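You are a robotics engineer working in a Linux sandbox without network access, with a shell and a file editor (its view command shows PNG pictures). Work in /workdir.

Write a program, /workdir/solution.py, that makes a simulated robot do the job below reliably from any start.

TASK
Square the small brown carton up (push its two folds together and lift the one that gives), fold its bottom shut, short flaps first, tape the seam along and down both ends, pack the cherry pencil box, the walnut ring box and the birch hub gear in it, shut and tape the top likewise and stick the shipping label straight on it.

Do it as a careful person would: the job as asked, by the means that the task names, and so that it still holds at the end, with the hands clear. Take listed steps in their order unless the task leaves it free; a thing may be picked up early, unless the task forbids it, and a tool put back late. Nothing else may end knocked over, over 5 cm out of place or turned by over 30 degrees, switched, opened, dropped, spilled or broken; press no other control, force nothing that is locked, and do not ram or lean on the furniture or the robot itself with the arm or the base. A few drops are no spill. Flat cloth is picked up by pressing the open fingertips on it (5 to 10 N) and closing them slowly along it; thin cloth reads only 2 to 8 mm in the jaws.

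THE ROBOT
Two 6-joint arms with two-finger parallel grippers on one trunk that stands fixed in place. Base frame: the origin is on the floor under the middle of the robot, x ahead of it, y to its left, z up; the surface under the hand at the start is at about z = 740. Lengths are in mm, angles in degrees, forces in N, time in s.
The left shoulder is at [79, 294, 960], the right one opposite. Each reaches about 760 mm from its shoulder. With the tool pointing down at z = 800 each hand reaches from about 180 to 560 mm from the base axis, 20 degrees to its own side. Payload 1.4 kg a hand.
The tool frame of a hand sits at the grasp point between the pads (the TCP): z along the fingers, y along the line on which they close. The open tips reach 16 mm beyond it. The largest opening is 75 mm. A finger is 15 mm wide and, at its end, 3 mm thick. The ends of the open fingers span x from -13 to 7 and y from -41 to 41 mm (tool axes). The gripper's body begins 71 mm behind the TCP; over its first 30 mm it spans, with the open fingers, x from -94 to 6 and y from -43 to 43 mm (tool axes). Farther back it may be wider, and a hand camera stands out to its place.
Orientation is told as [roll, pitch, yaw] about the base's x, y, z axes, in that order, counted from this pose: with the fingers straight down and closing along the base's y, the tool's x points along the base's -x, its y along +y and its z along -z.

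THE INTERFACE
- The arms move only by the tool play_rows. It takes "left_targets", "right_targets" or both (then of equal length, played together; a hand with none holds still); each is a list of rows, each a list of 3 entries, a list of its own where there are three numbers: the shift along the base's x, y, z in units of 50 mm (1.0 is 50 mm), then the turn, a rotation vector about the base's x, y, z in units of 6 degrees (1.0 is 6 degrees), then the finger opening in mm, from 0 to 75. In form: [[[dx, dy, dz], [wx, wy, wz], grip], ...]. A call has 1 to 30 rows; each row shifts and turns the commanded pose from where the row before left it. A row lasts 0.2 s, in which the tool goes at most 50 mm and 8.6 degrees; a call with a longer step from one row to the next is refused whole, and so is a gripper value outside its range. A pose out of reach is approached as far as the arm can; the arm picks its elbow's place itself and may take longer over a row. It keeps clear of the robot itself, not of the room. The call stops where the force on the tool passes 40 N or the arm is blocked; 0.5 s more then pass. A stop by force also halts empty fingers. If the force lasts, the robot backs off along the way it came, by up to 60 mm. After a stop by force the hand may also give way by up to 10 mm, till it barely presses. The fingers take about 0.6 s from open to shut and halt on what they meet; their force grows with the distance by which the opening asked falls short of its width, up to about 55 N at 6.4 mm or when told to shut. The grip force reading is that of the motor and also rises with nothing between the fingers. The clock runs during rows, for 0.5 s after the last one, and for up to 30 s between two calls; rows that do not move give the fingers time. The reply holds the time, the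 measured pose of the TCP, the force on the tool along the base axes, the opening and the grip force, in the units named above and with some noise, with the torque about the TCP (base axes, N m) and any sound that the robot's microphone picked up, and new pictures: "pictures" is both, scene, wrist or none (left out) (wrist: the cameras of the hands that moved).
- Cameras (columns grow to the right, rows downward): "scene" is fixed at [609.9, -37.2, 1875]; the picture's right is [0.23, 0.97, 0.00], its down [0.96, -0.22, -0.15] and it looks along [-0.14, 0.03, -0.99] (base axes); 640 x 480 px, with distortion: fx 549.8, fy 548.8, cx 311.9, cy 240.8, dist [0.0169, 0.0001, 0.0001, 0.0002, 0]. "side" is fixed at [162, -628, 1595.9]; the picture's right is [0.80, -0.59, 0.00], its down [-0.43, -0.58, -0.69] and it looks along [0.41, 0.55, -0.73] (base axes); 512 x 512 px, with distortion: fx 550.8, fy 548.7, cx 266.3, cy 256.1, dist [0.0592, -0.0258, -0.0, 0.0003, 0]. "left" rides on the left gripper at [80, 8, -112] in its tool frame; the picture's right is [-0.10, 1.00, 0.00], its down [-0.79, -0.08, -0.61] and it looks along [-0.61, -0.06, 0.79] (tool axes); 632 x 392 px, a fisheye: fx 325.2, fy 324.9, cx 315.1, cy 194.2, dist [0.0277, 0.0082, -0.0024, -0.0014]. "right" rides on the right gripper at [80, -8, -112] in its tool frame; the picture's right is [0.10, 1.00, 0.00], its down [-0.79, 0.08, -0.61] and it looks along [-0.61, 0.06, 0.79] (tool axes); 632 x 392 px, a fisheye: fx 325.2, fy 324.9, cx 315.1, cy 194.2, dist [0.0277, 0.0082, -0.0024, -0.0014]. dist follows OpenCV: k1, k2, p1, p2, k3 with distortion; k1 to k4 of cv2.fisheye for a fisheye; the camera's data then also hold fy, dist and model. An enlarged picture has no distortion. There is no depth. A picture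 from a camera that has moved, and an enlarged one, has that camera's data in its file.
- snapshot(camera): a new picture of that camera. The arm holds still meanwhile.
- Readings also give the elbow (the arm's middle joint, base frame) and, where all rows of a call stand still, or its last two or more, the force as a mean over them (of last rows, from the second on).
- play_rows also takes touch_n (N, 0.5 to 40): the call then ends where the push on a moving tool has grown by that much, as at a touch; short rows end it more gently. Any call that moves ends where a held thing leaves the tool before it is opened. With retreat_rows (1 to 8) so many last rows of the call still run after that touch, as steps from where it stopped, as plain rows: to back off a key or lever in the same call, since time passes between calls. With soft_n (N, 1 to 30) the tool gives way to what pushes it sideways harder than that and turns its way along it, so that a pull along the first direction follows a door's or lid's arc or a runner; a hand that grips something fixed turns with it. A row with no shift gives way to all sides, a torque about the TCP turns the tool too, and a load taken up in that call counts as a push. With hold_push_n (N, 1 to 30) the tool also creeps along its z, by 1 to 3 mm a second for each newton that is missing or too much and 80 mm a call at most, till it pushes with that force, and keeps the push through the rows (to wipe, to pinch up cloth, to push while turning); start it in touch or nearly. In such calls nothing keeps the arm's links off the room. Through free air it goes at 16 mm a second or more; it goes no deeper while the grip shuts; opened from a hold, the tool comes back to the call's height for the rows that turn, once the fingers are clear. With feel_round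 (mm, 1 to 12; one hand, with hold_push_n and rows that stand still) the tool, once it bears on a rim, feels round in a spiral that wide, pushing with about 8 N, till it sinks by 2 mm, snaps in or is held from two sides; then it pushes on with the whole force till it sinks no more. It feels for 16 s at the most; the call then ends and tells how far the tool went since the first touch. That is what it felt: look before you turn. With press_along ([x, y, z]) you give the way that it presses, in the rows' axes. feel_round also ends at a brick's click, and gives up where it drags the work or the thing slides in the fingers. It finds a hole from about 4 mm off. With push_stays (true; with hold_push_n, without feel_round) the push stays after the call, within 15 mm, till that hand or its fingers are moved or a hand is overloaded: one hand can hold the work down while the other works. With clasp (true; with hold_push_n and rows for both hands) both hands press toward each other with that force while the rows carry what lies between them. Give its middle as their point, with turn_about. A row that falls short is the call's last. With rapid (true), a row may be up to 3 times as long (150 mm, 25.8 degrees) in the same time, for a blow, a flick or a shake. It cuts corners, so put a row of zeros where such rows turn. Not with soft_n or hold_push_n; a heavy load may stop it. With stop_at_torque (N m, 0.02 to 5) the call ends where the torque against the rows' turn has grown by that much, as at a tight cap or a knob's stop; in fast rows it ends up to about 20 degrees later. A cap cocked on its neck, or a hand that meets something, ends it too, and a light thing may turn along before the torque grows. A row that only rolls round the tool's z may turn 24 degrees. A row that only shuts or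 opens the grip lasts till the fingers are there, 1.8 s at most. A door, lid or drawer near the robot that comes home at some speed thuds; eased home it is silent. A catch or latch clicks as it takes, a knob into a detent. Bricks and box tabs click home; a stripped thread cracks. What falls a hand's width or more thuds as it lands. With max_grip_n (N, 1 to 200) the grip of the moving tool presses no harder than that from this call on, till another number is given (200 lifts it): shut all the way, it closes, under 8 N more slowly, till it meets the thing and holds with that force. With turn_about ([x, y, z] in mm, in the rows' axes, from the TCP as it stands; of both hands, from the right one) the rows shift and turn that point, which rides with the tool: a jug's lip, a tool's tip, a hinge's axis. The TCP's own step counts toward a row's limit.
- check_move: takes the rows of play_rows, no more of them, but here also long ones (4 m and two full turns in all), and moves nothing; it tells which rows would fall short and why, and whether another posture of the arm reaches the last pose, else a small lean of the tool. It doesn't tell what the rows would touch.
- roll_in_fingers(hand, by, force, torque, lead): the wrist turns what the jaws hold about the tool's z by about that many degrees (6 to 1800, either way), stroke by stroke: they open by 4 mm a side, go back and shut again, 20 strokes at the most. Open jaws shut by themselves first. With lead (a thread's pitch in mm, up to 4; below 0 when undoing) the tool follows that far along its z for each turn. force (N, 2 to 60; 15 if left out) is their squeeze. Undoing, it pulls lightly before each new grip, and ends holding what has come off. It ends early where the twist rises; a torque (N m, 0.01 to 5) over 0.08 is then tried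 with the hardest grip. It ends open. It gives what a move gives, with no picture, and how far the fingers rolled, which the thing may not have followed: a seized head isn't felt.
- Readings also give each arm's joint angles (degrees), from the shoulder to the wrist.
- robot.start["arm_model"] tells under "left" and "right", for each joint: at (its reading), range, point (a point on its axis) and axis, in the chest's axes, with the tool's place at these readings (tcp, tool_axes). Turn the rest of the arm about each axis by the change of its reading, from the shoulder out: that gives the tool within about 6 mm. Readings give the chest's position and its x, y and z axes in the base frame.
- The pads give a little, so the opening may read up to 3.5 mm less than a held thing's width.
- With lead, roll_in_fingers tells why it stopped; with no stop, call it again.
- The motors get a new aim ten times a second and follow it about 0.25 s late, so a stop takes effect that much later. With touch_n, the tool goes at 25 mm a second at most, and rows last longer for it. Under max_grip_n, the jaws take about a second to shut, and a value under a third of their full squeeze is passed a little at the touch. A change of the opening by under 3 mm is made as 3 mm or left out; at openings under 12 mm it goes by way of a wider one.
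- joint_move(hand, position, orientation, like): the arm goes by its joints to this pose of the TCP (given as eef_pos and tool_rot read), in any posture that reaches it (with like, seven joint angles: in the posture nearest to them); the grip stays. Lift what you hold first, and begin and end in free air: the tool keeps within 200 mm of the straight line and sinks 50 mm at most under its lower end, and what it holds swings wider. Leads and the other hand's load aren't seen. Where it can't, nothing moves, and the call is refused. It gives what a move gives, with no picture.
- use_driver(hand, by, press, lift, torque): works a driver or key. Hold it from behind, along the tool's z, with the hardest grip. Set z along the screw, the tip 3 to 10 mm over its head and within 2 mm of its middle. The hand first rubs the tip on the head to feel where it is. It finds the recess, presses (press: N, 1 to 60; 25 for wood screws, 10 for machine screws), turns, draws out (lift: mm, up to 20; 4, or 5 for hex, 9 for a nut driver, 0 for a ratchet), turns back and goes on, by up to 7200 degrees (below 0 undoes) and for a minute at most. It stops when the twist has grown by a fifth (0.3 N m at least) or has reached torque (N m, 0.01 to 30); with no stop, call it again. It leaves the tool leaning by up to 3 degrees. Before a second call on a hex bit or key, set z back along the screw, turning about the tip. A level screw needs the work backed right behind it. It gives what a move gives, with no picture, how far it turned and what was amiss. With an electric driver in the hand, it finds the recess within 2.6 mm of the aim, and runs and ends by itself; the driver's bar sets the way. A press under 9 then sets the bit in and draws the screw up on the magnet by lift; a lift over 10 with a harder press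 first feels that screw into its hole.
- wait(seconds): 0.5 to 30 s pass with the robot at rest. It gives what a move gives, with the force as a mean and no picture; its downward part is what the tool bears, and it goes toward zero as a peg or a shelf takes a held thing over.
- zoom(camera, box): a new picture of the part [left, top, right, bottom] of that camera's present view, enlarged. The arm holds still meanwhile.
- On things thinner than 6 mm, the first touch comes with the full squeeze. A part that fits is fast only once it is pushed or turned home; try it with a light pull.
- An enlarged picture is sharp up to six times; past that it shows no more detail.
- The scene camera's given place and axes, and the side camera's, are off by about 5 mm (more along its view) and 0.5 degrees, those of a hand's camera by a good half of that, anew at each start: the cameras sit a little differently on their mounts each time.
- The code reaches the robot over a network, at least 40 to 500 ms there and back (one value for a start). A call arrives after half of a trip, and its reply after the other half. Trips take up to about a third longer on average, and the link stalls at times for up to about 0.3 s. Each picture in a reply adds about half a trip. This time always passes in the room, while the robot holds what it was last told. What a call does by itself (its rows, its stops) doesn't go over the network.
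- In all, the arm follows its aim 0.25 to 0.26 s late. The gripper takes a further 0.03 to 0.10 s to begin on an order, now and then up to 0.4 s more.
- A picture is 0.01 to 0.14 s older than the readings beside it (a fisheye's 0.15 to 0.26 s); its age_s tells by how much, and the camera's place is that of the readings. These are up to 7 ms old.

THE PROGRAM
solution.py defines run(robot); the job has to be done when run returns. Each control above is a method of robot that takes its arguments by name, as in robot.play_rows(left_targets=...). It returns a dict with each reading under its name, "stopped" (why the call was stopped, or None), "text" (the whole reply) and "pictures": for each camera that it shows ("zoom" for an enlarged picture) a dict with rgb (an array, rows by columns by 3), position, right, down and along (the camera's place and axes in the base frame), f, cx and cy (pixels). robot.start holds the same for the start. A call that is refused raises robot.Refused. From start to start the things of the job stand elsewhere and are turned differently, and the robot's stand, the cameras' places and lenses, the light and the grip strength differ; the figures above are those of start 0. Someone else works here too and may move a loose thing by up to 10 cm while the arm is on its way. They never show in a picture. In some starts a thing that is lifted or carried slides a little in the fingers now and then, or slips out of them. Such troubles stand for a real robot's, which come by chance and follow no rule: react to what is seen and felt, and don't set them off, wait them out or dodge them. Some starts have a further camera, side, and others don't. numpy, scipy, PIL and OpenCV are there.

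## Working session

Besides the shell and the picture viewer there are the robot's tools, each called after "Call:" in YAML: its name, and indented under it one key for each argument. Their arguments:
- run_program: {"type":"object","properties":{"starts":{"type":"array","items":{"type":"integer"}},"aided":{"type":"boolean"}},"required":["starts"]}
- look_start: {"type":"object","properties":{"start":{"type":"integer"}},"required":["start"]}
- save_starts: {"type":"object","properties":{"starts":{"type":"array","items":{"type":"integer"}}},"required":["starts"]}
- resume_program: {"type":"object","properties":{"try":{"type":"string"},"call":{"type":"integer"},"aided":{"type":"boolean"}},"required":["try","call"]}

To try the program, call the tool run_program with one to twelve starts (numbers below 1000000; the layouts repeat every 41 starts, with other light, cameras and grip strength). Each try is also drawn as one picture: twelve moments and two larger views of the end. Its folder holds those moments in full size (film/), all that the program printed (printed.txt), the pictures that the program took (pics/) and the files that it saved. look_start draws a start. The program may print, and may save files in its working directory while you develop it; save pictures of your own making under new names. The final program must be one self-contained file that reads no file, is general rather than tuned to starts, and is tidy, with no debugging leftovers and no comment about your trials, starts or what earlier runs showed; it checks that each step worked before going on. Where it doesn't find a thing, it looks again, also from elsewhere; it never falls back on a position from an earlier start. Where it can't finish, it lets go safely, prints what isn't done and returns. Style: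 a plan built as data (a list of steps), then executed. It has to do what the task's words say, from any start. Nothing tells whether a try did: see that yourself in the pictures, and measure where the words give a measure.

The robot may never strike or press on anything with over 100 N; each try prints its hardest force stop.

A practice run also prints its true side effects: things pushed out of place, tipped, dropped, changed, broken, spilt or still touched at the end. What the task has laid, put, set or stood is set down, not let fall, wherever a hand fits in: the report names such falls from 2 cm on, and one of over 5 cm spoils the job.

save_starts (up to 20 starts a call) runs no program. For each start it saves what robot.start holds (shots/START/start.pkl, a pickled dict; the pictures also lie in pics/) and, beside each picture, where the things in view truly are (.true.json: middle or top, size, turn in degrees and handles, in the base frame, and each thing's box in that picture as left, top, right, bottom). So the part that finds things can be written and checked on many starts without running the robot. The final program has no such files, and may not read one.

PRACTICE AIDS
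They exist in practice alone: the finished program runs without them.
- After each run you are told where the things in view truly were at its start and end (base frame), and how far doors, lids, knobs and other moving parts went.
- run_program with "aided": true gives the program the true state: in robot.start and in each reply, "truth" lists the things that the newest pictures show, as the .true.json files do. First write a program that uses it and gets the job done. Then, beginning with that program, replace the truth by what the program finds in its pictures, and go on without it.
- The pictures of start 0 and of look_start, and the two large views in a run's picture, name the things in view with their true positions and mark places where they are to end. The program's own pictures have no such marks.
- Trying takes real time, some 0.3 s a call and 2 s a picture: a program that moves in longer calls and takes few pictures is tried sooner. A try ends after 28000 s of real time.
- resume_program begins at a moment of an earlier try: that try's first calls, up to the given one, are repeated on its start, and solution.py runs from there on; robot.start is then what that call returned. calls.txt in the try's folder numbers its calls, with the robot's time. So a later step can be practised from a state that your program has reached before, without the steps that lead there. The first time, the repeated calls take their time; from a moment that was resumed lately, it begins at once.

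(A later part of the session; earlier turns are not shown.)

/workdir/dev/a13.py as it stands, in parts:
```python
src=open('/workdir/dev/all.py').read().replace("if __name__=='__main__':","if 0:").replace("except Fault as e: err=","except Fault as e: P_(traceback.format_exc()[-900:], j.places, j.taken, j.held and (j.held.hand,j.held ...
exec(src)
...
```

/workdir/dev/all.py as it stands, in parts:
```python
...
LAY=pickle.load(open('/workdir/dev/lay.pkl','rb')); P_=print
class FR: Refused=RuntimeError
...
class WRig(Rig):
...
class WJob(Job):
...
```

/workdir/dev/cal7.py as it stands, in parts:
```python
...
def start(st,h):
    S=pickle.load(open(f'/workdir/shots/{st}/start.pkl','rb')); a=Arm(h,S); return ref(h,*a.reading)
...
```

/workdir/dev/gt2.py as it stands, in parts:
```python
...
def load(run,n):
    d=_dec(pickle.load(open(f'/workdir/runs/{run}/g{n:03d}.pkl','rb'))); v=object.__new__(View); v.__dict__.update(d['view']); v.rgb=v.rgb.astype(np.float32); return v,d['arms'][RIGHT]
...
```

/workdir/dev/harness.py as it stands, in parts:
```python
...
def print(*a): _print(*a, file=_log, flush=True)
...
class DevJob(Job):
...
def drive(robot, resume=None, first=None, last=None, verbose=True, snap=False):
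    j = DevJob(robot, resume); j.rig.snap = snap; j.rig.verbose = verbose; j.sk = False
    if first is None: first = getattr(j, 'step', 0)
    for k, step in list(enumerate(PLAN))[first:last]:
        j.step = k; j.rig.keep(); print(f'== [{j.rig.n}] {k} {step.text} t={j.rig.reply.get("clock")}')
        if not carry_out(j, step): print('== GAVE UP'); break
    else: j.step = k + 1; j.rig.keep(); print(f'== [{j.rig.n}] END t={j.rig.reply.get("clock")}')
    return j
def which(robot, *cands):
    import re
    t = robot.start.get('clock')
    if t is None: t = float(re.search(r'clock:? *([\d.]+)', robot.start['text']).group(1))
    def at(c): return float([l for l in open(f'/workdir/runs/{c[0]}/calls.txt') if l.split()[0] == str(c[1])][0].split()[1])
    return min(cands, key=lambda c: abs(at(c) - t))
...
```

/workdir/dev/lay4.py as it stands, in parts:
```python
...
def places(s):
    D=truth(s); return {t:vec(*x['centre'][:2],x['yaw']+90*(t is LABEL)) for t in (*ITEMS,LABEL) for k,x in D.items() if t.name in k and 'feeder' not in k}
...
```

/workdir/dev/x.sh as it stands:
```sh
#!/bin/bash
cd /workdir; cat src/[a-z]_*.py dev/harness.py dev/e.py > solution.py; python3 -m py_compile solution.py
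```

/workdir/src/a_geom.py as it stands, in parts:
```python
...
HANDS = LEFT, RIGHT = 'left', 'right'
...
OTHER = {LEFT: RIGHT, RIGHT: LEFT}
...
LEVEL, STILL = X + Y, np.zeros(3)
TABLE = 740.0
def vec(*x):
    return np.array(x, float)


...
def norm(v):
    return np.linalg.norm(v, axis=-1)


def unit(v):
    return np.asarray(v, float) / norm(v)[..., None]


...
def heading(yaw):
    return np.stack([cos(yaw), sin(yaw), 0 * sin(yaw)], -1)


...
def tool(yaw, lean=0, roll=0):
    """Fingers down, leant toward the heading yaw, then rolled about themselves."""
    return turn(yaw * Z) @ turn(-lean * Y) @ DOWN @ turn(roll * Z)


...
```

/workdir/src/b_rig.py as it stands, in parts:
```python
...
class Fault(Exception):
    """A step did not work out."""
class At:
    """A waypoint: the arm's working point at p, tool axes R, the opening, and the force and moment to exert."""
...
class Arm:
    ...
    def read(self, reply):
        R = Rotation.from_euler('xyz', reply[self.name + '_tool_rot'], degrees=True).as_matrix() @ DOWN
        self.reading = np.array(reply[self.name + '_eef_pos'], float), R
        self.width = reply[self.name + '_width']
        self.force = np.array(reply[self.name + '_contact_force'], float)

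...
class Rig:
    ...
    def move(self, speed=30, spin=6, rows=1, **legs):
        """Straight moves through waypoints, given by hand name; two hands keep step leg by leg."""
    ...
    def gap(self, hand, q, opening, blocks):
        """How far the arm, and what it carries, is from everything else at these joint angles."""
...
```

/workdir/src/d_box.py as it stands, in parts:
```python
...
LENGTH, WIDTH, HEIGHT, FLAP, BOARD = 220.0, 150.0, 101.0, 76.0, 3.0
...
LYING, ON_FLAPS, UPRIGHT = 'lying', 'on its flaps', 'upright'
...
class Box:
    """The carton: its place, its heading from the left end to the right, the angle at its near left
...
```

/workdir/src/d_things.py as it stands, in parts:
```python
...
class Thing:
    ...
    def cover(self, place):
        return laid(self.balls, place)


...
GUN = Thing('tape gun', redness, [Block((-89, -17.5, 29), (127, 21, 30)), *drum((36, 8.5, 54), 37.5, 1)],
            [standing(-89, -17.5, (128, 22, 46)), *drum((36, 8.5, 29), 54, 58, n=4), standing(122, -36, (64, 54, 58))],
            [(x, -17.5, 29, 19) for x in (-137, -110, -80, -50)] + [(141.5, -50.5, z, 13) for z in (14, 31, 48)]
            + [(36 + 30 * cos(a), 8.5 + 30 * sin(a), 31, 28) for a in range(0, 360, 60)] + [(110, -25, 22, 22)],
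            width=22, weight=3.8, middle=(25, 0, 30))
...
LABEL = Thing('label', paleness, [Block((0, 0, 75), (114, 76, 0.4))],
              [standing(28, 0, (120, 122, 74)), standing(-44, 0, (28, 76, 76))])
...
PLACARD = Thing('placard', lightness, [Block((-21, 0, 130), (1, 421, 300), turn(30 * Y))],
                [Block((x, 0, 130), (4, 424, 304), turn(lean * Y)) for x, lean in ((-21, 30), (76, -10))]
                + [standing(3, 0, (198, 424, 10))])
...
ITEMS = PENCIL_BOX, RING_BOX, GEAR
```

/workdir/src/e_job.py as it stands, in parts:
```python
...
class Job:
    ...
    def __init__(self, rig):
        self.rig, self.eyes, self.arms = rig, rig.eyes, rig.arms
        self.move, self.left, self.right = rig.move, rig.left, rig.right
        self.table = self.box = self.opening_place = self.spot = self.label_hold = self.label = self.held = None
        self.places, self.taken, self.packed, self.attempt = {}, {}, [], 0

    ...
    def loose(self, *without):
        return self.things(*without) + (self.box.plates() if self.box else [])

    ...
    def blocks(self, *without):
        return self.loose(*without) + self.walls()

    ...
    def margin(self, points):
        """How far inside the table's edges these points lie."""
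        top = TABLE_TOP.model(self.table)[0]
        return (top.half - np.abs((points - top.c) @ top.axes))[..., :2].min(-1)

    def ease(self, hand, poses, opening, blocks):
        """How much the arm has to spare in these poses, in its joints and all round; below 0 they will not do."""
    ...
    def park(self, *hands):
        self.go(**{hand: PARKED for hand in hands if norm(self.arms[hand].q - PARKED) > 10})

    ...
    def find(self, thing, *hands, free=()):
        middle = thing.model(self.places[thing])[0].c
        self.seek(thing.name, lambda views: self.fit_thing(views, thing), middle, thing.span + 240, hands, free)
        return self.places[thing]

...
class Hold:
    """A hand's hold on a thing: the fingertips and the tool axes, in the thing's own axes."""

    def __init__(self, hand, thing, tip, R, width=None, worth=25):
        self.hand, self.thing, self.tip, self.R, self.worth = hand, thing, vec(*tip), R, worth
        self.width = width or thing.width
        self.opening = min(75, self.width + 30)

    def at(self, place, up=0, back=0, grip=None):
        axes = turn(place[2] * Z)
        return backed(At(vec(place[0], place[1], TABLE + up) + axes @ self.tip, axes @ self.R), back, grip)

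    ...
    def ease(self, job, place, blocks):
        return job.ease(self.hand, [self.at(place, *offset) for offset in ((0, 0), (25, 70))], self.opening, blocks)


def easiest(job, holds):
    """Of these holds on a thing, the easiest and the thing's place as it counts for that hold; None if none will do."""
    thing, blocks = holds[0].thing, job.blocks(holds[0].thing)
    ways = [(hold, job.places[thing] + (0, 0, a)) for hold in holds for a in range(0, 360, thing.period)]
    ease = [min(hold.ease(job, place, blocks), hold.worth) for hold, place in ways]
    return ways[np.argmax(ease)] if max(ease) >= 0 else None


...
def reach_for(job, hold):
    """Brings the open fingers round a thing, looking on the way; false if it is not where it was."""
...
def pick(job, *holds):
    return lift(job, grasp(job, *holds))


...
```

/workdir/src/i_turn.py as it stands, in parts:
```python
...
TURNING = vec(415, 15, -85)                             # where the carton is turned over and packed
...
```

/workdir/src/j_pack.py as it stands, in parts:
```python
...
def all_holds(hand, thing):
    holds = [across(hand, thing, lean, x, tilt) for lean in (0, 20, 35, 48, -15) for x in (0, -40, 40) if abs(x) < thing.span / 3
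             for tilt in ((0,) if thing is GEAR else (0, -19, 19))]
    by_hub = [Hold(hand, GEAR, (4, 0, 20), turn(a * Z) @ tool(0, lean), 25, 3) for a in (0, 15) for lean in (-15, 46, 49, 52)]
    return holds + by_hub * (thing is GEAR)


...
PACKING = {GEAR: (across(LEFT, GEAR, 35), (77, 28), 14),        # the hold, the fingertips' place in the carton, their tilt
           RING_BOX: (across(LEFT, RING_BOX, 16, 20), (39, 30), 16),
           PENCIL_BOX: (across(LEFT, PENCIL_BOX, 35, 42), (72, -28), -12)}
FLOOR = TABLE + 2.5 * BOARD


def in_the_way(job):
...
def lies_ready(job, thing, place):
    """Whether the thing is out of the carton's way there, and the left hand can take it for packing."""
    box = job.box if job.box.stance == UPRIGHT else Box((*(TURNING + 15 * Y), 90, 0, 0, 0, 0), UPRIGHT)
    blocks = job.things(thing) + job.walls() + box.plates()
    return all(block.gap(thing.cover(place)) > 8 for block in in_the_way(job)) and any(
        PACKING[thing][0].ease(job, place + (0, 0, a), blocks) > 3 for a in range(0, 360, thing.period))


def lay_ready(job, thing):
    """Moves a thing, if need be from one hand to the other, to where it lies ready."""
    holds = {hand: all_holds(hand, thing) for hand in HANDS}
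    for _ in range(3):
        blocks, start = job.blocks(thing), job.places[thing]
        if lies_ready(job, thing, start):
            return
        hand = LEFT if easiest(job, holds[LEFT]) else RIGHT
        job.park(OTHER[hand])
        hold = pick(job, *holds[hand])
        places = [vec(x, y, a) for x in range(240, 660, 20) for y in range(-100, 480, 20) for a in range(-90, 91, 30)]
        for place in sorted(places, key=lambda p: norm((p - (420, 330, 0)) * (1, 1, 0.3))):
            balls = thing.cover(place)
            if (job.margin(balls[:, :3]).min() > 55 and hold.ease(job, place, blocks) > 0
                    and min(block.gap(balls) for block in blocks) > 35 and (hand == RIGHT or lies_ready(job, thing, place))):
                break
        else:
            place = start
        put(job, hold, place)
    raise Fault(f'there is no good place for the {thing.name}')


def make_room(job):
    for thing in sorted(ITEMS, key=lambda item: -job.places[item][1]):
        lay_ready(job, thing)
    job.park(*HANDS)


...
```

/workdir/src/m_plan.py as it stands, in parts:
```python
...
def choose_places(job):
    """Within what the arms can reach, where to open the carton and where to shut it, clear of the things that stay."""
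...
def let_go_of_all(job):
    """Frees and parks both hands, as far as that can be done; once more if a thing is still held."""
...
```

View /workdir/dev/t.png

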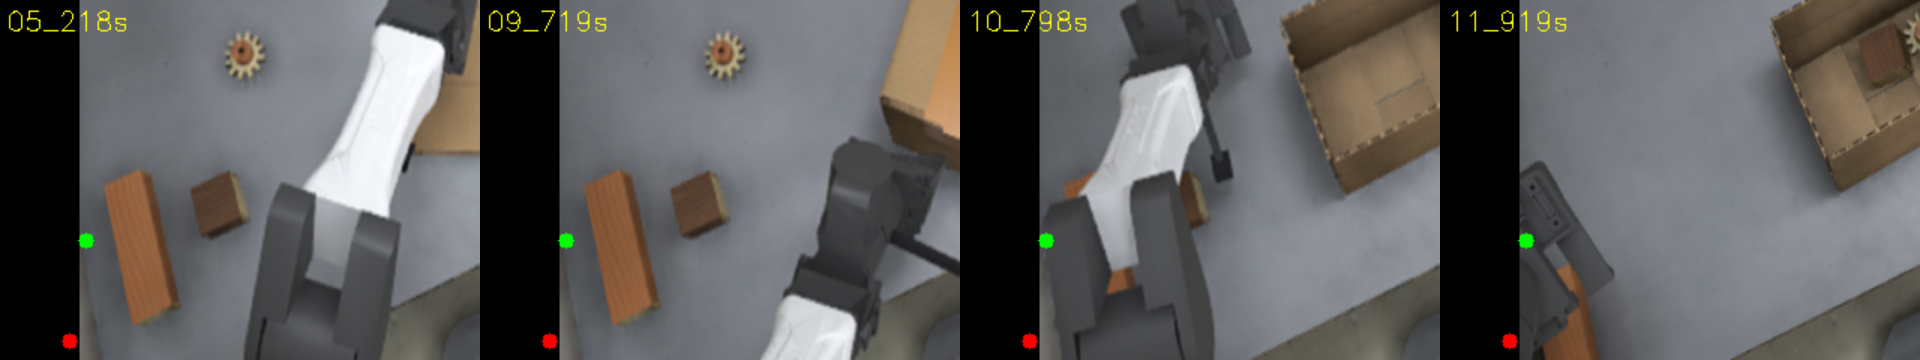

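```bash
cd /workdir
cat dev/all.py dev/dry.py dev/k.py; cat src/b_rig.py
```

```text
# kinematic dry run of the whole plan on all layouts
exec(open('/workdir/dev/k.py').read())
import traceback,time
LAY=pickle.load(open('/workdir/dev/lay.pkl','rb')); P_=print
class FR: Refused=RuntimeError
def forearm_gap(a,b): return np.minimum(gap_between(a[...,:33,:],b[...,33:,:]),gap_between(a[...,30:,:],b))
def edge_balls(blocks): return np.vstack([np.c_[b.points(np.array(list(itertools.product((-1,-.5,0,.5,1),(0,),(-1,0,1))))),np.full(15,1.5)] for b in blocks])
class WRig(Rig):
    def __init__(s): Rig.__init__(s,FR); s.log={}; s.n=0; s.tag=''; s.eyes.touched=lambda *a:0; s.eyes.look=lambda *a,**k:None; s.rows=0; s.heard=type('H',(set,),dict(clear=lambda s:0,discard=lambda s,x:0,__contains__=lambda h,x: x=='rip' or s.tag=='cut_tape'))()
    def rest(s): pass
    def settle(s,*a,**k): pass
    show=seen=dlook=keep=lambda *a,**k: None
    def note(s,k,v): r=s.log.setdefault(s.tag,{}); r[k]=min(r.get(k,999),int(v))
    def play(s,paths,pictures='none',**kw):
        B={}; j=s.job; free=traceback.extract_stack()[-2].name=='glide'; s.rows+=len(next(iter(paths.values())))+3
        for h in HANDS:
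            a=s.arms[h]; path=paths.get(h,[a.goal]); q=np.array([a.joints(at) for at in path]); B[h]=b=arm_balls(h,q,path[-1].grip)
            if h in paths:
                m=np.minimum(q-LIMITS[:,0],LIMITS[:,1]-q).min(0)
                if m.min()<3: s.note(f'{h[0]}J{m.argmin()+1}',m.min())
                if m.min()<-3: raise Fault('reach')
                if (g:=gap_to_trunk(b).min())<12: s.note(h[0]+'trunk',g)
                if a.cargo is not None: b=np.concatenate([b,placed(a.cargo,*forward(h,q)[:2])],-2)
                fr=[f.name for f in traceback.extract_stack()]
                for t,p in [*j.places.items()]+[(None,None)]*(j.table is not None):
                    if t is not None and (t is getattr(j,'last',None) and {'grasp','pick','put'}&set(fr) or t is LABEL and 'take_label' in fr and not free): continue
                    if (g:=min(x.gap(b).min() for x in (t.blocks(p) if t else j.walls())))<10: s.note(h[0]+':'+(t.name[:4] if t else 'wall'),g)
                a.q,a.grip,a.push=q[-1],path[-1].grip,path[-1].push; a.give=0*a.give; a.reading=forward(h,a.q)[:2]; a.width=max(a.grip,2.6)
        if not free and s.tag!='fold_short_flaps' and (g:=forearm_gap(B[LEFT],B[RIGHT]).min())<40: s.note('fore',g)
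        if j.box.shear>5:
            for t,p in j.places.items():
                if (g:=min(x.gap(edge_balls(j.box.plates())) for x in t.blocks(p)))<10: s.note('C:'+t.name[:4],g)
        return {'stopped':None,'text':''}
class WJob(Job):
    def fit_box(s,*a,**k):
        if 'fold_near_flap' in [f.name for f in traceback.extract_stack()] and k.get('near')==7: s.box=s.box.but(near=28); s.right.q=s.right.joints(on_near_flap(s.box,28)); s.right.reading=forward(RIGHT,s.right.q)[:2]
        return True
    def fit_thing(s,v,t,least=0): s.last=t; return not least
    def seek(s,name,fits,*a):
        if name!='label' or s.label is None: fits([])
    see=where=hung=lambda *a: None
PLAN=[p for p in PLAN if 'stays shut' not in p.text]; tape_is_up=lambda *a:0; holds_it=lambda *a:True; import os; gun_in_fingers=lambda job,guess,spread: guess+(0,0,0,float(os.environ.get("SLIP",0))*(spread[3]>1))
_put=put
def put(job,hold,place): _put(job,hold,place); job.moves.append(f"{hold.thing.name[:4]}{hold.hand[0].upper()}{np.round(place).astype(int).tolist()}".replace(' ',''))
def dry(s,steps=None):
    global print
    FR.start=pickle.load(open(f'/workdir/shots/{s}/start.pkl','rb')); j=WJob(WRig()); j.rig.job=j; L=LAY[s]; j.table=L['table']; j.box=Box(L['box'],LYING); j.moves=[]
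    j.places={t:L[t.name] for t in (PLACARD,GUN,LABEL,*ITEMS)}; print=lambda *a:None; err=''; t=time.time()
    try:
        j.park(*HANDS); j.rig.log={}
        for st in PLAN[2:steps]:
            for a in st.actions: j.rig.tag=getattr(a,'func',a).__name__; a(j)
    except Fault as e: err=f'FAULT {j.rig.tag}: {e}'
    finally: print=P_
    if j.label_hold: err+=f' LBL {j.label_hold} {way_to_take(j,j.label_hold)[0]:.0f},{way_to_take(j,j.label_hold)[1]} {way_to_lay(j,j.label_hold)[0]:.0f},{way_to_lay(j,j.label_hold)[1]}'
    return f"{s:2d} {j.opening_place.astype(int).tolist()[:2]}{j.spot.astype(int).tolist()} {' '.join(m for k,m in enumerate(j.moves) if m[:4]!='tape' or all(x[:4]!='tape' for x in j.moves[:k]))} | "+' | '.join(k+' '+' '.join(f'{a}={b}' for a,b in v.items()) for k,v in j.rig.log.items())+' '+err
if __name__=='__main__':
    import multiprocessing as mp
    with mp.get_context('fork').Pool(2) as p:
        for r in p.imap(dry,list(map(int,sys.argv[1:])) or range(40)): print(r,flush=True)
import sys,os,pickle,builtins
os.makedirs('/tmp/dry',exist_ok=True); os.chdir('/tmp/dry')
G={'__name__':'dry','DRY':True}; exec(compile(open('/workdir/solution.py').read(),'solution.py','exec'),G); globals().update({k:v for k,v in G.items() if k not in('print','__name__')})
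G['print']=lambda *a: None; G['DRY']=True
class Fake:
    start=pickle.load(open(f'/workdir/shots/{sys.argv[1] if len(sys.argv)>1 else 22}/start.pkl','rb')); Refused=RuntimeError
def play(s,paths,pictures='none',**kw):
    fr=[f for f in traceback.extract_stack() if f.filename=='solution.py']; fr=fr[min(1,len(fr)-1)] if fr[min(1,len(fr)-1)].name not in ('move','go','park','travel','glide') else fr[0]; o=f"{fr.name}:{fr.lineno} "; B={}
    for h in HANDS:
        a=s.arms[h]; path=paths.get(h,[a.goal]); q=np.array([a.joints(at) for at in path]); B[h]=arm_balls(h,q,path[-1].grip); q0=q-a.error[:6]
        if h in paths:
            m=np.minimum(q0-LIMITS[:,0],LIMITS[:,1]-q0).min(0); o+=f"{h[0]} n={len(q)} lee={m.min():.0f}(J{m.argmin()+1}) trunk={gap_to_trunk(B[h]).min():.0f} table={(B[h][...,2]-B[h][...,3]).min()-740:.0f} dq={np.abs(np.diff(np.vstack([a.q,q]),axis=0)).max():.0f} | "
            for at in path: a.sent=a.command(at)
            a.reading=forward(h,a.q-a.error[:6]-a.error[6:12]-a.give)[:2]; a.width=max(a.grip,2.6); G["holds_it"]=lambda *a:True
    print(o+f"arms={gap_between(B[LEFT],B[RIGHT]).min():.0f}"); return {'stopped':None,'text':''}
D=G['DevRig']; D.play=play; D.dlook=lambda *a:None; D.carton=lambda *a:None; D.keep=lambda s:None
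L0=G['exp'].__code__.co_firstlineno-1
G['exp'](Fake())
exec(open('/workdir/dev/core.py').read())
def J(h,at): return inverse(h,at.p-at.R@TIP,at.R)
def rep(h,path,grip=0):
    q=np.array([J(h,a) for a in path]); m=np.minimum(q-LIMITS[:,0],LIMITS[:,1]-q).min(0); B=arm_balls(h,q,grip)
    return f"{m.min():4.0f}(J{m.argmin()+1}) t{gap_to_trunk(B).min():4.0f}"
def lee(h,path): return leeway(np.array([J(h,a) for a in path])).min()
def B0(x=420,y=15,yaw=-70,shear=90,st=ON_FLAPS,f=(0,0,0,0)): return Box((x,y,yaw,shear,*f),st)
# ----------------------------------------------------------------------------- motion

STICTION = vec(0.33, 0.4, 0.15, 1.05, 1.0, 0.78)    # degrees by which an unloaded joint trails its command
DRAG = vec(0.1, 0.13, 0.18, 0.35, 0.2, 0.2)         # and so many more for each N m on it
SAG = vec(0, 0, -0.27, 0, 0, 0)
STIFFNESS = vec(80, 80, 80, 10, 10, 10)             # N m per radian
FLEX = vec(0.1, 0.03, 0.06, 0.35, 0.2, 0.2)         # degrees per N m that the motors do not read
LEAD, WIND = 64, 31.5                               # a command more mm ahead of a free hand, or degrees of any, counts as blocked
RATES = vec(1.6, 1.3, 1.0, 0.9, 0.9, 0.6)           # how much of the tool's speed each joint takes up


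class Fault(Exception):
    """A step did not work out."""


class At:
    """A waypoint: the arm's working point at p, tool axes R, the opening, and the force and moment to exert."""

    def __init__(self, p=None, R=None, grip=None, push=None, twist=(0, 0, 0)):
        self.p, self.R, self.grip = p, R, grip
        self.push = push if push is None or len(push) == 6 else np.r_[push, twist]

    def after(self, last):
        return At(*(old if new is None else new for new, old in
                    zip((self.p, self.R, self.grip, self.push), (last.p, last.R, last.grip, last.push))))

    def gentler(self, most):
        return At(self.p, self.R, self.grip, self.push * min(1, most / (norm(self.push[:3]) + 1e-6)))

    def toward(self, end, t):
        return At(self.p + t * (end.p - self.p), turn(t * turn_of(end.R @ self.R.T)) @ self.R,
                  end.grip, self.push + t * (end.push - self.push))


class Arm:
    """One arm: what it reads, where it truly is, and the command that gets its soft joints to a waypoint.

    Its error holds joint offsets, passing joint offsets, a shift of its foot, a shift of its hand
    and a turn of its camera; the pictures tell what they are."""

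    DOUBT = np.r_[0.6, 0.7, 0.7, 2.8, 1.8, 1.8, [0.12] * 3, [0.25] * 3, [3] * 6, [0.25] * 3]

    def __init__(self, name, reply):
        self.name, self.point, self.load, self.cargo = name, TIP, None, None
        self.error = np.zeros(21)
        self.read(reply)
        self.grip = min(75.0, self.width)
        self.resync()

    def doubt(self):
        """The error's covariance before any picture: joint offsets hardly show at a hand that points down."""
        tcp, _, origins, axes = forward(self.name, inverse(self.name, vec(400, 280 * SIDE[self.name], 800), DOWN))
        root = np.diag(self.DOUBT)
        root[12:15, :6] = -0.85 * np.radians(np.cross(axes, tcp - origins)).T * self.DOUBT[:6]
        return root @ root.T

    def read(self, reply):
        R = Rotation.from_euler('xyz', reply[self.name + '_tool_rot'], degrees=True).as_matrix() @ DOWN
        self.reading = np.array(reply[self.name + '_eef_pos'], float), R
        self.width = reply[self.name + '_width']
        self.force = np.array(reply[self.name + '_contact_force'], float)

    def resync(self):
        """After a stop the command is where the arm stopped; since then it has sagged under its load."""
        q = inverse(self.name, *self.reading)
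        own, exerted = self.torques(q, np.zeros(6))
        sag, friction = np.degrees(exerted / STIFFNESS), STICTION + DRAG * np.abs(own - exerted)
        self.lag, self.trim, self.give = np.clip(-sag, -friction, friction), np.zeros(6), FLEX * (own - exerted)
        self.sent = forward(self.name, q + sag + self.lag)[:2] if self.load else self.reading
        self.q, self.push = self.angles(), np.zeros(6)

    def angles(self, error=None):
        error = self.error if error is None else error
        return inverse(self.name, *self.reading) + error[:6] + error[6:12] + self.give

    def pose(self, q=None, error=None):
        """The true TCP and tool axes, as the arm stands or at other joint angles."""
        error = self.error if error is None else error
        tcp, R = forward(self.name, self.angles(error) if q is None else q)[:2]
        return tcp + error[12:15] + R @ error[15:18], R

    def at(self, q, push=(0, 0, 0)):
        tcp, R = self.pose(q)
        return At(tcp + R @ self.point, R, self.grip, push)

    @property
    def now(self):
        return self.at(self.angles(), self.push)

    @property
    def goal(self):
        return self.at(self.q, self.push)

    def joints(self, at):
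        return inverse(self.name, at.p - at.R @ (self.point + self.error[15:18]) - self.error[12:15], at.R)

    def leeway(self, at):
        return leeway(self.joints(at) - self.error[:6])

    def balls(self):
        balls = arm_balls(self.name, self.q, self.grip)
        return balls if self.cargo is None else np.vstack([balls, placed(self.cargo, *self.pose(self.q))])

    def torques(self, q, push):
        """What the arm's own weight puts on each joint, and what each exerts for the load and the push."""
        tcp, R, origins, axes = forward(self.name, q)

        def moment(force, p):
            return np.cross(axes, p - origins) @ force / 1000

        own = moment(-8 * Z, tcp + R @ vec(-35, 0, -105))
        own += sum(moment(-weight * Z, origins[k]) * (np.arange(6) < k) for k, weight in ((2, 12), (3, 7), (4, 4)))
        exerted = moment(push[:3], tcp + R @ self.point) + axes @ push[3:]
        if self.load:
            exerted += moment(self.load[0] * Z, tcp + R @ self.load[1])
        return own, exerted

    def command(self, at):
        """The pose to command so that the arm arrives at this waypoint and exerts its push."""
        q = self.joints(at)
        own, exerted = self.torques(q, at.push)
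        exerted /= max(1, norm(np.degrees(exerted / STIFFNESS) @ forward(self.name, q)[3]) / (WIND - 2))
        friction = STICTION + DRAG * np.abs(own - exerted)
        self.lag, self.give = np.clip(self.lag + 8 * (q - self.q), -friction, friction), FLEX * (own - exerted)
        self.q, self.grip, self.push = q, at.grip, at.push
        q = q - self.error[:6] - self.error[6:12] - self.give
        leads = SAG + np.degrees(exerted / STIFFNESS) + np.linspace(1, 0, 6)[:, None] * (self.lag + self.trim)
        tcp, R = forward(self.name, np.clip(q + leads, LIMITS[:, 0], LIMITS[:, 1]))[:2]
        k = np.argmin(np.maximum(norm(tcp - forward(self.name, q)[0]), LEAD)) if norm(at.push[:3]) < 11 else 0
        return tcp[k], R[k]

    def believe(self, error):
        self.q = self.q + (error - self.error)[:12].reshape(2, 6).sum(0)
        self.error = error


class Rig:
    """Both arms and the cameras."""

    def __init__(self, robot):
        self.robot, self.reply, self.rested, self.heard = robot, robot.start, True, set()
        self.arms = {hand: Arm(hand, robot.start) for hand in HANDS}
        self.left, self.right = self.arms[LEFT], self.arms[RIGHT]

    def call(self, control, **arguments):
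        try:
            self.reply = getattr(self.robot, control)(**arguments)
        except self.robot.Refused as refusal:
            raise Fault(f'{control} was refused: {refusal}')
        for arm in self.arms.values():
            if arm.name + '_eef_pos' in self.reply:
                arm.read(self.reply)
        self.heard.update(re.findall(r'\w+', ' '.join(re.findall('heard:(.*)', self.reply['text']))))
        return self.reply

    def rest(self):
        """Lets the arms creep to a stop."""
        if not self.rested:
            self.call('wait', seconds=0.7)
        self.rested = True

    def resync(self):
        """A stop leaves both commands only roughly known, so each arm is given its own outright."""
        for arm in self.arms.values():
            arm.resync()
        for hand, arm in self.arms.items():
            with contextlib.suppress(Fault):
                self.call('joint_move', hand=hand, position=arm.sent[0].tolist(), like=self.reply[hand + '_joint angles'],
                          orientation=Rotation.from_matrix(arm.sent[1] @ DOWN).as_euler('xyz', degrees=True).tolist())
                arm.q = arm.angles()

    def move(self, speed=30, spin=6, rows=1, **legs):
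        """Straight moves through waypoints, given by hand name; two hands keep step leg by leg."""
        legs = {hand: leg if isinstance(leg, list) else [leg] for hand, leg in legs.items()}
        last = {hand: self.arms[hand].goal for hand in legs}
        paths = {hand: [] for hand in legs}
        for k in range(max(map(len, legs.values()))):
            ends = {hand: (leg[k] if k < len(leg) else At()).after(last[hand]) for hand, leg in legs.items()}
            n = int(np.ceil(max(max(rows, norm(ends[hand].p - last[hand].p) / speed,
                                    norm(turn_of(ends[hand].R @ last[hand].R.T)) / spin) for hand in legs)))
            for hand in legs:
                paths[hand] += [last[hand].toward(ends[hand], (i + 1) / n) for i in range(n)]
            last = ends
        self.play(paths)

    def commands(self, paths):
        """The poses to command, row by row, beginning with the present ones."""
        poses = {hand: [self.arms[hand].sent] for hand in paths}
        for hand in paths:
            self.arms[hand].q = self.arms[hand].angles()
        for points in zip(*paths.values()):
            steps = {hand: (poses[hand][-1], self.arms[hand].command(at)) for hand, at in zip(paths, points)}
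            n = int(max(max(norm(b[0] - a[0]) / 49, norm(turn_of(b[1] @ a[1].T)) / 8.5) for a, b in steps.values())) + 1
            for hand, (a, b) in steps.items():
                poses[hand] += [(*between(a, b, (k + 1) / n), float(self.arms[hand].grip)) for k in range(n)]
        return poses

    def play(self, paths, retry=True):
        """Plays one waypoint a row. A move that is cut short is a fault, unless it was merely blocked at its very end."""
        for hand, path in paths.items():
            arm = self.arms[hand]
            if min(map(arm.leeway, path)) < min(-3, arm.leeway(arm.now) - 2):
                raise Fault(f'the {hand} arm cannot reach there')
        poses, self.rested = self.commands(paths), False
        goals = {hand: arm.goal for hand, arm in self.arms.items()}
        for k in range(0, len(next(iter(poses.values()))) - 1, 30):
            part = {hand: rows[k:k + 31] for hand, rows in poses.items()}
            reply = self.call('play_rows', pictures='none', **{
                hand + '_targets': [[((b[0] - a[0]) / 50).tolist(), (turn_of(b[1] @ a[1].T) / 6).tolist(), b[2]]
                                    for a, b in zip(rows, rows[1:])] for hand, rows in part.items()})
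            if reply['stopped']:
                self.resync()
                nearly_there = all(norm(self.arms[hand].now.p - goals[hand].p) < 35 for hand in paths)
                if retry and nearly_there and 'blocked' in reply['stopped']:
                    return self.play({hand: [self.arms[hand].goal.toward(at.gentler(14), t) for t in (0.5, 1, 1)]
                                      for hand, at in goals.items()}, False)
                raise Fault(f"the move was cut short: {reply['stopped']}")
            short = re.search(r'(left|right) hand out of reach.*?row (\d+).*?short by ([\d.]+) mm and ([\d.]+)', reply['text'])
            for hand, rows in part.items():
                a, b = rows[int(short[2]) - 1:][:2] if short else rows[-2:]
                missing = max(float(short[3]) / (norm(b[0] - a[0]) + 1), float(short[4]) / 9) if short and short[1] == hand else 0
                self.arms[hand].sent = between(a, b, max(1 - missing, 0))
            if short:
                for hand in paths:
                    self.arms[hand].q = self.arms[hand].angles()
                raise Fault(f'the {short[1]} arm cannot reach there')

    def settle(self, *hands, within=2.0):
        """Works off what friction and sag have left of the last move, for hands that touch nothing."""
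        for _ in range(3):
            self.rest()
            off = [self.arms[hand] for hand in hands if norm(self.arms[hand].now.p - self.arms[hand].goal.p) > within]
            for arm in off:
                short = arm.q - arm.angles()
                arm.trim = np.clip(arm.trim + np.where(short * arm.lag > 0, short, 0), -3, 3)
            if off:
                self.move(**{arm.name: At() for arm in off})

    def glide(self, spin=8, **corners):
        """Moves by the joints, through the given joint angles."""
        paths = {}
        for hand, (qs, grip) in corners.items():
            arm = self.arms[hand]
            paths[hand] = [At(grip=grip).after(arm.at(q)) for q in joint_path([arm.q, *qs], spin)]
        n = max(map(len, paths.values()))
        self.play({hand: path + path[-1:] * (n - len(path)) for hand, path in paths.items()})

    def gap(self, hand, q, opening, blocks):
        """How far the arm, and what it carries, is from everything else at these joint angles."""
        arm = self.arms[hand]
        balls = arm_balls(hand, q, opening)
        if arm.cargo is not None:
            balls = np.concatenate([balls, placed(arm.cargo, *forward(hand, q)[:2])], -2)
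        joints = forward(hand, q)[2]
        ahead = ((joints[..., 4, :] - joints[..., 0, :]) * unit(joints[..., 1, :] - joints[..., 0, :])).sum(-1)
        gaps = [(balls[..., 2] - balls[..., 3]).min(-1) - TABLE, gap_to_trunk(balls), ahead - 60,
                gap_between(balls, self.arms[OTHER[hand]].balls())] + [block.gap(balls) for block in blocks]
        return np.min(gaps, 0)

    def route(self, hand, end, opening, blocks, margin=30):
        """Joint angles to pass through, so as to reach the end with room to spare."""
        start = self.arms[hand].q
        ends = self.gap(hand, np.array([start, end]), opening, blocks)
        random = np.random.default_rng(0)
        routes = [[start, end]]
        for wide in np.linspace(0.15, 1, 400):
            hub = (start + end) / 2 + wide * (random.normal(size=6) * (25, 20, 25, 30, 25, 30) + (-10, -25, -20, 15, 0, 0))
            a, b = random.uniform(0.4, 1, 2)
            vias = [q + t * (hub - (start + end) / 2) + t * random.uniform() * ((start + end) / 2 - q)
                    for q, t in ((start, a), (end, b))]
            routes.append([start, *np.clip(vias, LIMITS[:, 0] + 8, LIMITS[:, 1] - 8), end])
        best, spare = None, -np.inf
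        for route in sorted(routes, key=lambda r: np.abs(np.diff(r, axis=0) * RATES).max(1).sum()):
            q = joint_path(route, 5)
            need = np.minimum(margin, np.minimum(ends[0] + 0.5 * np.abs((q - start) * RATES).max(1),
                                                 ends[1] + 0.5 * np.abs((q - end) * RATES).max(1)) - 3)
            left = (self.gap(hand, q, opening, blocks) - need).min()
            if left > spare:
                best, spare = route[1:], left
            if left >= 0:
                break
        if spare < -margin / 2:
            raise Fault(f'the {hand} arm finds no free way')
        return best

    def travel(self, hand, to, blocks=(), spin=8):
        """Through free air to a waypoint, or to joint angles."""
        arm = self.arms[hand]
        end, grip = (arm.joints(to), arm.grip if to.grip is None else to.grip) if isinstance(to, At) else (to, arm.grip)
        self.eyes.forget(hand)
        arm.trim = np.zeros(6)
        self.glide(spin, **{hand: (self.route(hand, end, max(grip, arm.grip), blocks), grip)})


def between(a, b, t):
    return a[0] + t * (b[0] - a[0]), turn(t * turn_of(b[1] @ a[1].T)) @ a[1]


def joint_path(corners, step):
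    return np.vstack([np.linspace(a, b, int(np.abs((b - a) * RATES).max() / step) + 2)[1:]
                      for a, b in zip(corners, corners[1:])])
```

```bash
cd /workdir && cat > dev/a20.py <<'E'
# how often is a moved item without any hold?
src=open('/workdir/dev/all.py').read(); exec(src[:src.index("if __name__=='__main__'")])
def job_at(s):
    global print
    FR.start=pickle.load(open(f'/workdir/shots/{s}/start.pkl','rb')); j=WJob(WRig()); j.rig.job=j; L=LAY[s]; j.table=L['table']; j.box=Box(L['box'],LYING); j.moves=[]
    j.places={t:L[t.name] for t in (PLACARD,GUN,LABEL,*ITEMS)}; j.park(*HANDS); choose_places(j); return j
def moved(j,t,rnd):
    p0=j.places[t]
    for _ in range(50):
        p=p0+rnd.uniform(60,100)*heading(rnd.uniform(0,360))
        corners=np.vstack([b.corners() for b in t.blocks(p)])
        if j.margin(corners).min()>10 and min(b.gap(np.c_[np.vstack([corners,corners.mean(0)]),np.ones(len(corners)+1)]) for b in j.loose(t))>10: return p
def trial(s):
    if s==13: return []
    j=job_at(s); rnd=np.random.default_rng(s); out=[]
    def test(tag,things):
        for t in things:
            p0=j.places[t]
            for _ in range(6):
                j.places[t]=p0; p=moved(j,t,rnd)
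                if p is None: continue
                j.places[t]=p; ok=any(easiest(j,all_holds(h,t)) for h in HANDS)
                out.append((s,tag,t.name,ok,p.copy(),{k.name:v.copy() for k,v in j.places.items()},j.box.numbers.copy(),j.box.stance,j.margin(vec(*p[:2],TABLE))))
            j.places[t]=p0
    test('room',[t for t in ITEMS if not lies_ready(j,t,j.places[t])])
    make_room(j); j.box=Box((*TURNING,90,0,0,0,0),UPRIGHT)
    for t in PACKING: test('pack',[t]); del j.places[t]
    return out
if __name__=='__main__':
    import multiprocessing as mp
    with mp.get_context('fork').Pool(2) as p: R=sum(p.map(trial,range(40)),[])
    pickle.dump(R,open('/workdir/dev/moved.pkl','wb'))
    for tag in ('room','pack'):
        for t in ITEMS:
            r=[x for x in R if x[1]==tag and x[2]==t.name]; print(tag,t.name,len(r),sum(not x[3] for x in r))
    print(' '.join(f"{x[0]}{x[1][0]}{x[2][0]}{x[4].astype(int).tolist()[:2]}m{x[8]:.0f}".replace(' ','') for x in R if not x[3]))
E
time python3 dev/a20.py
```

```text
room pencil box 108 1
room ring box 162 5
room hub gear 174 1
pack pencil box 234 0
pack ring box 234 0
pack hub gear 234 0
19rr[185,193]m44 19rr[184,252]m43 28rr[176,211]m44 28rr[176,88]m44 33rr[157,195]m40 35rh[712,27]m283 39rp[659,106]m332
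real	1m18.104s
user	2m21.245s
sys	0m0.191s
```

```bash
cd /workdir && python3 - <<'E'
import pickle,numpy as np
L=pickle.load(open('dev/lay.pkl','rb'))
print([(s,*np.round(L[s]['table']).astype(int).tolist()) for s in (L if isinstance(L,dict) else range(len(L)))])
print(L[13])
E
grep -n "def tool\|def aim\|def heading\|def grid" -A4 src/a_geom.py src/a_solid.py | head -40
```

```text
[(0, 544, -43, 0), (1, 500, -4, 0), (2, 532, -18, 0), (3, 490, -41, 0), (4, 598, -109, 0), (5, 558, -127, 0), (6, 642, -88, 0), (7, 549, -57, 0), (8, 646, 50, 0), (9, 510, -89, 0), (10, 651, -47, 0), (11, 584, -125, 0), (12, 504, -99, 0), (13, 308, -404, -46), (14, 596, -151, 0), (15, 605, 5, 0), (16, 502, -98, 0), (17, 498, -102, 0), (18, 648, 52, 0), (19, 492, -97, 0), (20, 509, -48, 0), (21, 547, -60, 0), (22, 595, -11, 0), (23, 479, 18, 0), (24, 547, 3, 0), (25, 409, 53, 0), (26, 591, -68, 0), (27, 645, -104, 0), (28, 482, -155, 0), (29, 492, -57, 0), (30, 631, -46, 0), (31, 554, -1, 0), (32, 479, -54, 0), (33, 467, -108, 0), (34, 552, 46, 0), (35, 645, -106, 0), (36, 542, -93, 0), (37, 647, -56, 0), (38, 524, -148, 0), (39, 642, -94, 0)]
{'table': array([ 307.73242546, -404.49996233,  -46.        ]), 'box': array([ 300.96159187, -248.56612998,  -73.        ,    2.        ,
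          0.        ,    0.        ,    0.        ,    0.        ]), 'placard': array([ 551., -445.,  -41.]), 'pencil box': array([ 512.,   75., -103.]), 'ring box': array([ 302.,   22., -117.]), 'hub gear': array([ 572., -170.,  -34.]), 'label': array([  51., -570.,  -20.]), 'tape gun': array([-122.26757454, -614.49996233,  -28.        ])}
src/a_geom.py:70:def heading(yaw):
src/a_geom.py-71-    return np.stack([cos(yaw), sin(yaw), 0 * sin(yaw)], -1)
src/a_geom.py-72-
src/a_geom.py-73-
src/a_geom.py-74-def yaw_of(v):
--
src/a_geom.py:78:def aim(z, x):
src/a_geom.py-79-    """Tool axes with the fingers along z and the camera toward x."""
src/a_geom.py-80-    z = unit(z)
src/a_geom.py-81-    x = unit(x - z * (x * z).sum(-1, keepdims=True))
src/a_geom.py-82-    return np.stack([x, np.cross(z, x), z], -1)
--
src/a_geom.py:85:def tool(yaw, lean=0, roll=0):
src/a_geom.py-86-    """Fingers down, leant toward the heading yaw, then rolled about themselves."""
src/a_geom.py-87-    return turn(yaw * Z) @ turn(-lean * Y) @ DOWN @ turn(roll * Z)
src/a_geom.py-88-
src/a_geom.py-89-
--
src/a_solid.py:43:def grid(reach, step):
src/a_solid.py-44-    """Shifts over the table."""
src/a_solid.py-45-    line = np.arange(-(reach // step), reach // step + 1) * step
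src/a_solid.py-46-    return np.array([(x, y, 0) for x in line for y in line], float)
src/a_solid.py-47-
```

```bash
cd /workdir && cp -r src src_bak16 && python3 - <<'E'
import re
p='src/j_pack.py'; s=open(p).read()
s=s.replace('''def lay_ready(job, thing):
    """Moves a thing, if need be from one hand to the other, to where it lies ready."""
    holds = {hand: all_holds(hand, thing) for hand in HANDS}
    for _ in range(3):
        blocks, start = job.blocks(thing), job.places[thing]
        if lies_ready(job, thing, start):
            return
        hand = LEFT if easiest(job, holds[LEFT]) else RIGHT
        job.park(OTHER[hand])
        hold = pick(job, *holds[hand])
        places = [vec(x, y, a) for x in range(240, 660, 20) for y in range(-100, 480, 20) for a in range(-90, 91, 30)]
        for place in sorted(places, key=lambda p: norm((p - (420, 330, 0)) * (1, 1, 0.3))):
''','''def draw_out(job, thing):
    """Draws a thing that lies too cramped for any hold a little way over the table, under the shut fingertips."""
    top = max(block.c[2] + block.half[2] for block in thing.shape)
    for hand in HANDS:
        presses = [Hold(hand, thing, (0, 0, top + 4), tool(yaw, lean), shut=True, worth=25 - abs(lean - 10) / 5)
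                   for yaw in range(0, thing.period, 30) for lean in (-15, 10, 30, 45)]
        if way := easiest(job, presses):
            break
    else:
        raise Fault(f'the {thing.name} is out of reach')
    press, job.places[thing] = way
    job.park(OTHER[hand])
    if not reach_for(job, press):
        return
    start, blocks = job.places[thing], job.blocks(thing)

    def room(shift):
        places = start + np.linspace(0.3, 1, 4)[:, None] * shift
        return min(min(block.gap(thing.cover(places)).min() for block in blocks), press.ease(job, places[-1], blocks) + 8)

    shifts = [70 * heading(a) for a in range(0, 360, 20)]
    shift = max(shifts, key=lambda shift: 10 * min(room(shift), 10) - norm((start + shift - READY) * LEVEL))
    job.move(rows=4, **{hand: At(press.at(start, -4).p, push=-5 * Z)})
    job.move(8, rows=2, **{hand: [At(push=-5 * Z + 3 * unit(shift)), press.at(start + shift, -4), At(push=STILL)]})
    job.places[thing] = start + shift
    job.move(15, **{hand: [press.at(start + shift, 15), press.at(start + shift, 25, 70)]})
    job.find(thing, hand, free=[hand])


def lay_ready(job, thing):
    """Moves a thing, if need be from one hand to the other, to where it lies ready."""
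    holds = {hand: all_holds(hand, thing) for hand in HANDS}
    for _ in range(5):
        blocks, start = job.blocks(thing), job.places[thing]
        if lies_ready(job, thing, start):
            return
        if not (hand := next((hand for hand in HANDS if easiest(job, holds[hand])), None)):
            draw_out(job, thing)
            continue
        job.park(OTHER[hand])
        hold = pick(job, *holds[hand])
        places = [vec(x, y, a) for x in range(240, 660, 20) for y in range(-100, 480, 20) for a in range(-90, 91, 30)]
        for place in sorted(places, key=lambda p: norm((p - READY) * (1, 1, 0.3))):
''')
s=s.replace('''FLOOR = TABLE + 2.5 * BOARD
''','''FLOOR = TABLE + 2.5 * BOARD
READY = vec(420, 330, 0)                                        # about where the left hand takes a thing most easily
''')
open(p,'w').write(s)
p='src/e_job.py'; s=open(p).read()
s=s.replace('''    def __init__(self, hand, thing, tip, R, width=None, worth=25):''','''    def __init__(self, hand, thing, tip, R, width=None, worth=25, shut=False):''')
s=s.replace('''        self.opening = min(75, self.width + 30)''','''        self.opening = 0 if shut else min(75, self.width + 30)''')
open(p,'w').write(s)
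E
grep -n "HANDS =" src/a_geom.py; grep -n "def at(self, place" -A4 src/e_job.py; grep -n "def arm_balls" -A22 src/*.py | head -60; grep -n "def gap" -A8 src/a_solid.py | head -30
```

```text
20:HANDS = LEFT, RIGHT = 'left', 'right'
168:    def at(self, place, up=0, back=0, grip=None):
169-        axes = turn(place[2] * Z)
170-        return backed(At(vec(place[0], place[1], TABLE + up) + axes @ self.tip, axes @ self.R), back, grip)
171-
172-    def in_hand(self, points):
src/a_geom.py:158:def arm_balls(hand, q, opening=0):
src/a_geom.py-159-    """Balls in the base frame that cover the hand, the wrist, the forearm and the upper arm."""
src/a_geom.py-160-    p, R, P, axes = forward(hand, q)
src/a_geom.py-161-    links = [(P[..., 4, :] + 68 * SIDE[hand] * axes[..., 4, :], 42), (P[..., 3, :], 48), ((P[..., 3, :] + P[..., 4, :]) / 2, 48)]
src/a_geom.py-162-    links += [(P[..., 2, :] * (1 - t) + P[..., 3, :] * t, 34) for t in (0, .25, .5, .75)]
src/a_geom.py-163-    links += [(P[..., 2, :] * (1 - t) + P[..., 1, :] * t, 36) for t in (.2, .4)]
src/a_geom.py-164-    links = np.stack([np.concatenate([c, np.full(c.shape[:-1] + (1,), r)], -1) for c, r in links], -2)
src/a_geom.py-165-    return np.concatenate([placed(hand_balls(hand, opening), p, R), links], -2)
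src/a_geom.py-166-
src/a_geom.py-167-
src/a_geom.py-168-def gap_to_box(balls, low, high, origin=np.zeros(3), axes=np.eye(3)):
src/a_geom.py-169-    p = (balls[..., :3] - origin) @ axes
src/a_geom.py-170-    d = np.maximum(np.asarray(low) - p, p - np.asarray(high))
src/a_geom.py-171-    return (norm(np.maximum(d, 0)) + np.minimum(d.max(-1), 0) - balls[..., 3]).min(-1)
src/a_geom.py-172-
src/a_geom.py-173-
src/a_geom.py-174-def gap_between(a, b):
src/a_geom.py-175-    d = norm(a[..., :, None, :3] - b[..., None, :, :3]) - a[..., :, None, 3] - b[..., None, :, 3]
src/a_geom.py-176-    return d.min((-1, -2))
src/a_geom.py-177-
src/a_geom.py-178-
src/a_geom.py-179-def gap_to_trunk(balls):
src/a_geom.py-180-    gap = PLATFORM.gap(balls)
16:    def gap(self, balls):
17-        return gap_to_box(balls, -self.half, self.half, self.c, self.axes)
18-
19-    def depth(self, eye, rays):
20-        """How far along each ray the block begins; infinite where the ray misses it."""
21-        with np.errstate(divide='ignore', invalid='ignore'):
22-            ends = (np.array([-self.half, self.half])[:, None] - (eye - self.c) @ self.axes) / (rays @ self.axes)
23-        near, far = ends.min(0).max(-1), ends.max(0).min(-1)
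24-        return np.where((near < far) & (far > 0), near, np.inf)
```

```bash
cd /workdir && cat > dev/e.py <<'E'
def exp(robot):
    j = drive(robot, resume=which(robot, ('107_start100', 43), ('107_start101', 62)), first=0, last=0, verbose=False) if 0 else DevJob(robot, which(robot, ('107_start100', 43), ('107_start101', 62)))
    j.sk = False
    for t in (*ITEMS, *ITEMS):
        p = j.places[t]; print('== draw', t.name, p)
        try: draw_out(j, t)
        except Fault as f: print('FAULT', f); let_go_of_all(j)
        print('   moved', (j.places[t] - p) * LEVEL)
E
bash dev/x.sh
```

```text
(no output)
```

Call:
resume_program:
  try: "107_start100"
  call: 43
  aided: true

```text
start 100: the program ran to its end; ended at 273 s after 130 calls; force stops 0; side effects: none; picture: runs/108_start100/film.png
truly, at the start (base frame, mm): small brown carton middle [461.0, 125.0, 742.0], turned -55.0 degrees; cherry pencil box middle [523.0, 449.0, 757.0], turned -53.0 degrees; small brown carton inside top [424.0, 99.0, 818.0], turned -55.0 degrees; walnut ring box middle [588.0, 313.0, 760.0], turned 156.0 degrees; birch hub gear middle [643.0, 196.0, 754.0], turned 112.0 degrees; shipping label middle [596.0, -261.0, 815.0], turned -78.0 degrees; small brown carton front bottom flap middle [388.0, 73.0, 742.0], turned to 0.0 degrees (shut 90.0, open 0.0); small brown carton left bottom flap middle [371.0, 104.0, 748.0], turned to 0.0 degrees (shut 90.0, open 0.0); small brown carton left wall middle [441.0, 153.0, 748.0], turned to 2.0 degrees (shut 90.0, open 0.0); small brown carton back bottom flap middle [475.0, -49.0, 751.0], turned to 0.0 degrees (shut 90.0, open 0.0); small brown carton left top flap middle [510.0, 202.0, 748.0], turned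 to 0.0 degrees (shut 90.0, open 0.0); small brown carton right bottom flap middle [498.0, -76.0, 744.0], turned to -0.0 degrees (shut 90.0, open 0.0); small brown carton front top flap middle [533.0, 176.0, 742.0], turned to 0.0 degrees (shut 90.0, open 0.0); small brown carton back wall middle [547.0, 2.0, 751.0], turned to 178.0 degrees (shut 90.0, open 0.0); small brown carton right wall middle [568.0, -27.0, 744.0], turned to 2.0 degrees (shut 90.0, open 0.0); small brown carton back top flap middle [620.0, 53.0, 751.0], turned to 0.0 degrees (shut 90.0, open 0.0)
truly, at the end (base frame, mm): small brown carton middle [461.0, 125.0, 742.0], turned -55.0 degrees; cherry pencil box middle [434.0, 374.0, 757.0], turned -53.0 degrees; small brown carton inside top [424.0, 99.0, 818.0], turned -55.0 degrees; walnut ring box middle [567.0, 351.0, 760.0], turned 155.0 degrees; birch hub gear middle [634.0, 204.0, 754.0], turned 112.0 degrees; shipping label middle [596.0, -261.0, 815.0], turned -78.0 degrees; small brown carton left top flap middle [510.0, 202.0, 748.0], turned to 0.0 degrees (shut 90.0, open 0.0); small brown carton front top flap middle [533.0, 176.0, 742.0], turned to 0.0 degrees (shut 90.0, open 0.0); small brown carton left wall middle [441.0, 153.0, 748.0], turned to 2.0 degrees (shut 90.0, open 0.0); small brown carton back top flap middle [620.0, 53.0, 751.0], turned to 0.0 degrees (shut 90.0, open 0.0); small brown carton left bottom flap middle [371.0, 104.0, 748.0], turned to 0.0 degrees (shut 90.0, open 0.0); small brown carton front bottom flap middle [388.0, 73.0, 742.0], turned to 0.0 degrees (shut 90.0, open 0.0); small brown carton back wall middle [547.0, 2.0, 751.0], turned to 178.0 degrees (shut 90.0, open 0.0); small brown carton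 right top flap middle [637.0, 23.0, 744.0], turned to -0.0 degrees (shut 90.0, open 0.0); small brown carton right wall middle [568.0, -27.0, 744.0], turned to 2.0 degrees (shut 90.0, open 0.0); carton leaflet middle [829.0, 117.0, 873.0], turned -86.0 degrees
truly, parts that move: small brown carton front bottom flap turns from 90 (shut) to 0 (open) degrees: 0 at the start, 0 to 0 on the way, 0 at the end; small brown carton left bottom flap turns from 90 (shut) to 0 (open) degrees: 0 at the start, 0 to 0 on the way, 0 at the end; small brown carton left wall turns from 90 (shut) to 0 (open) degrees: 2 at the start, 2 to 2 on the way, 2 at the end; small brown carton back bottom flap turns from 90 (shut) to 0 (open) degrees: 0 at the start, 0 to 0 on the way, 0 at the end; small brown carton left top flap turns from 90 (shut) to 0 (open) degrees: 0 at the start, 0 to 0 on the way, 0 at the end; small brown carton right bottom flap turns from 90 (shut) to 0 (open) degrees: -0 at the start, -0 to -0 on the way, -0 at the end; small brown carton front top flap turns from 90 (shut) to 0 (open) degrees: 0 at the start, 0 to 0 on the way, 0 at the end; small brown carton back wall turns from 90 (shut) to 0 (open) degrees: 178 at the start, 178 to 178 on the way, 178 at the end
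```

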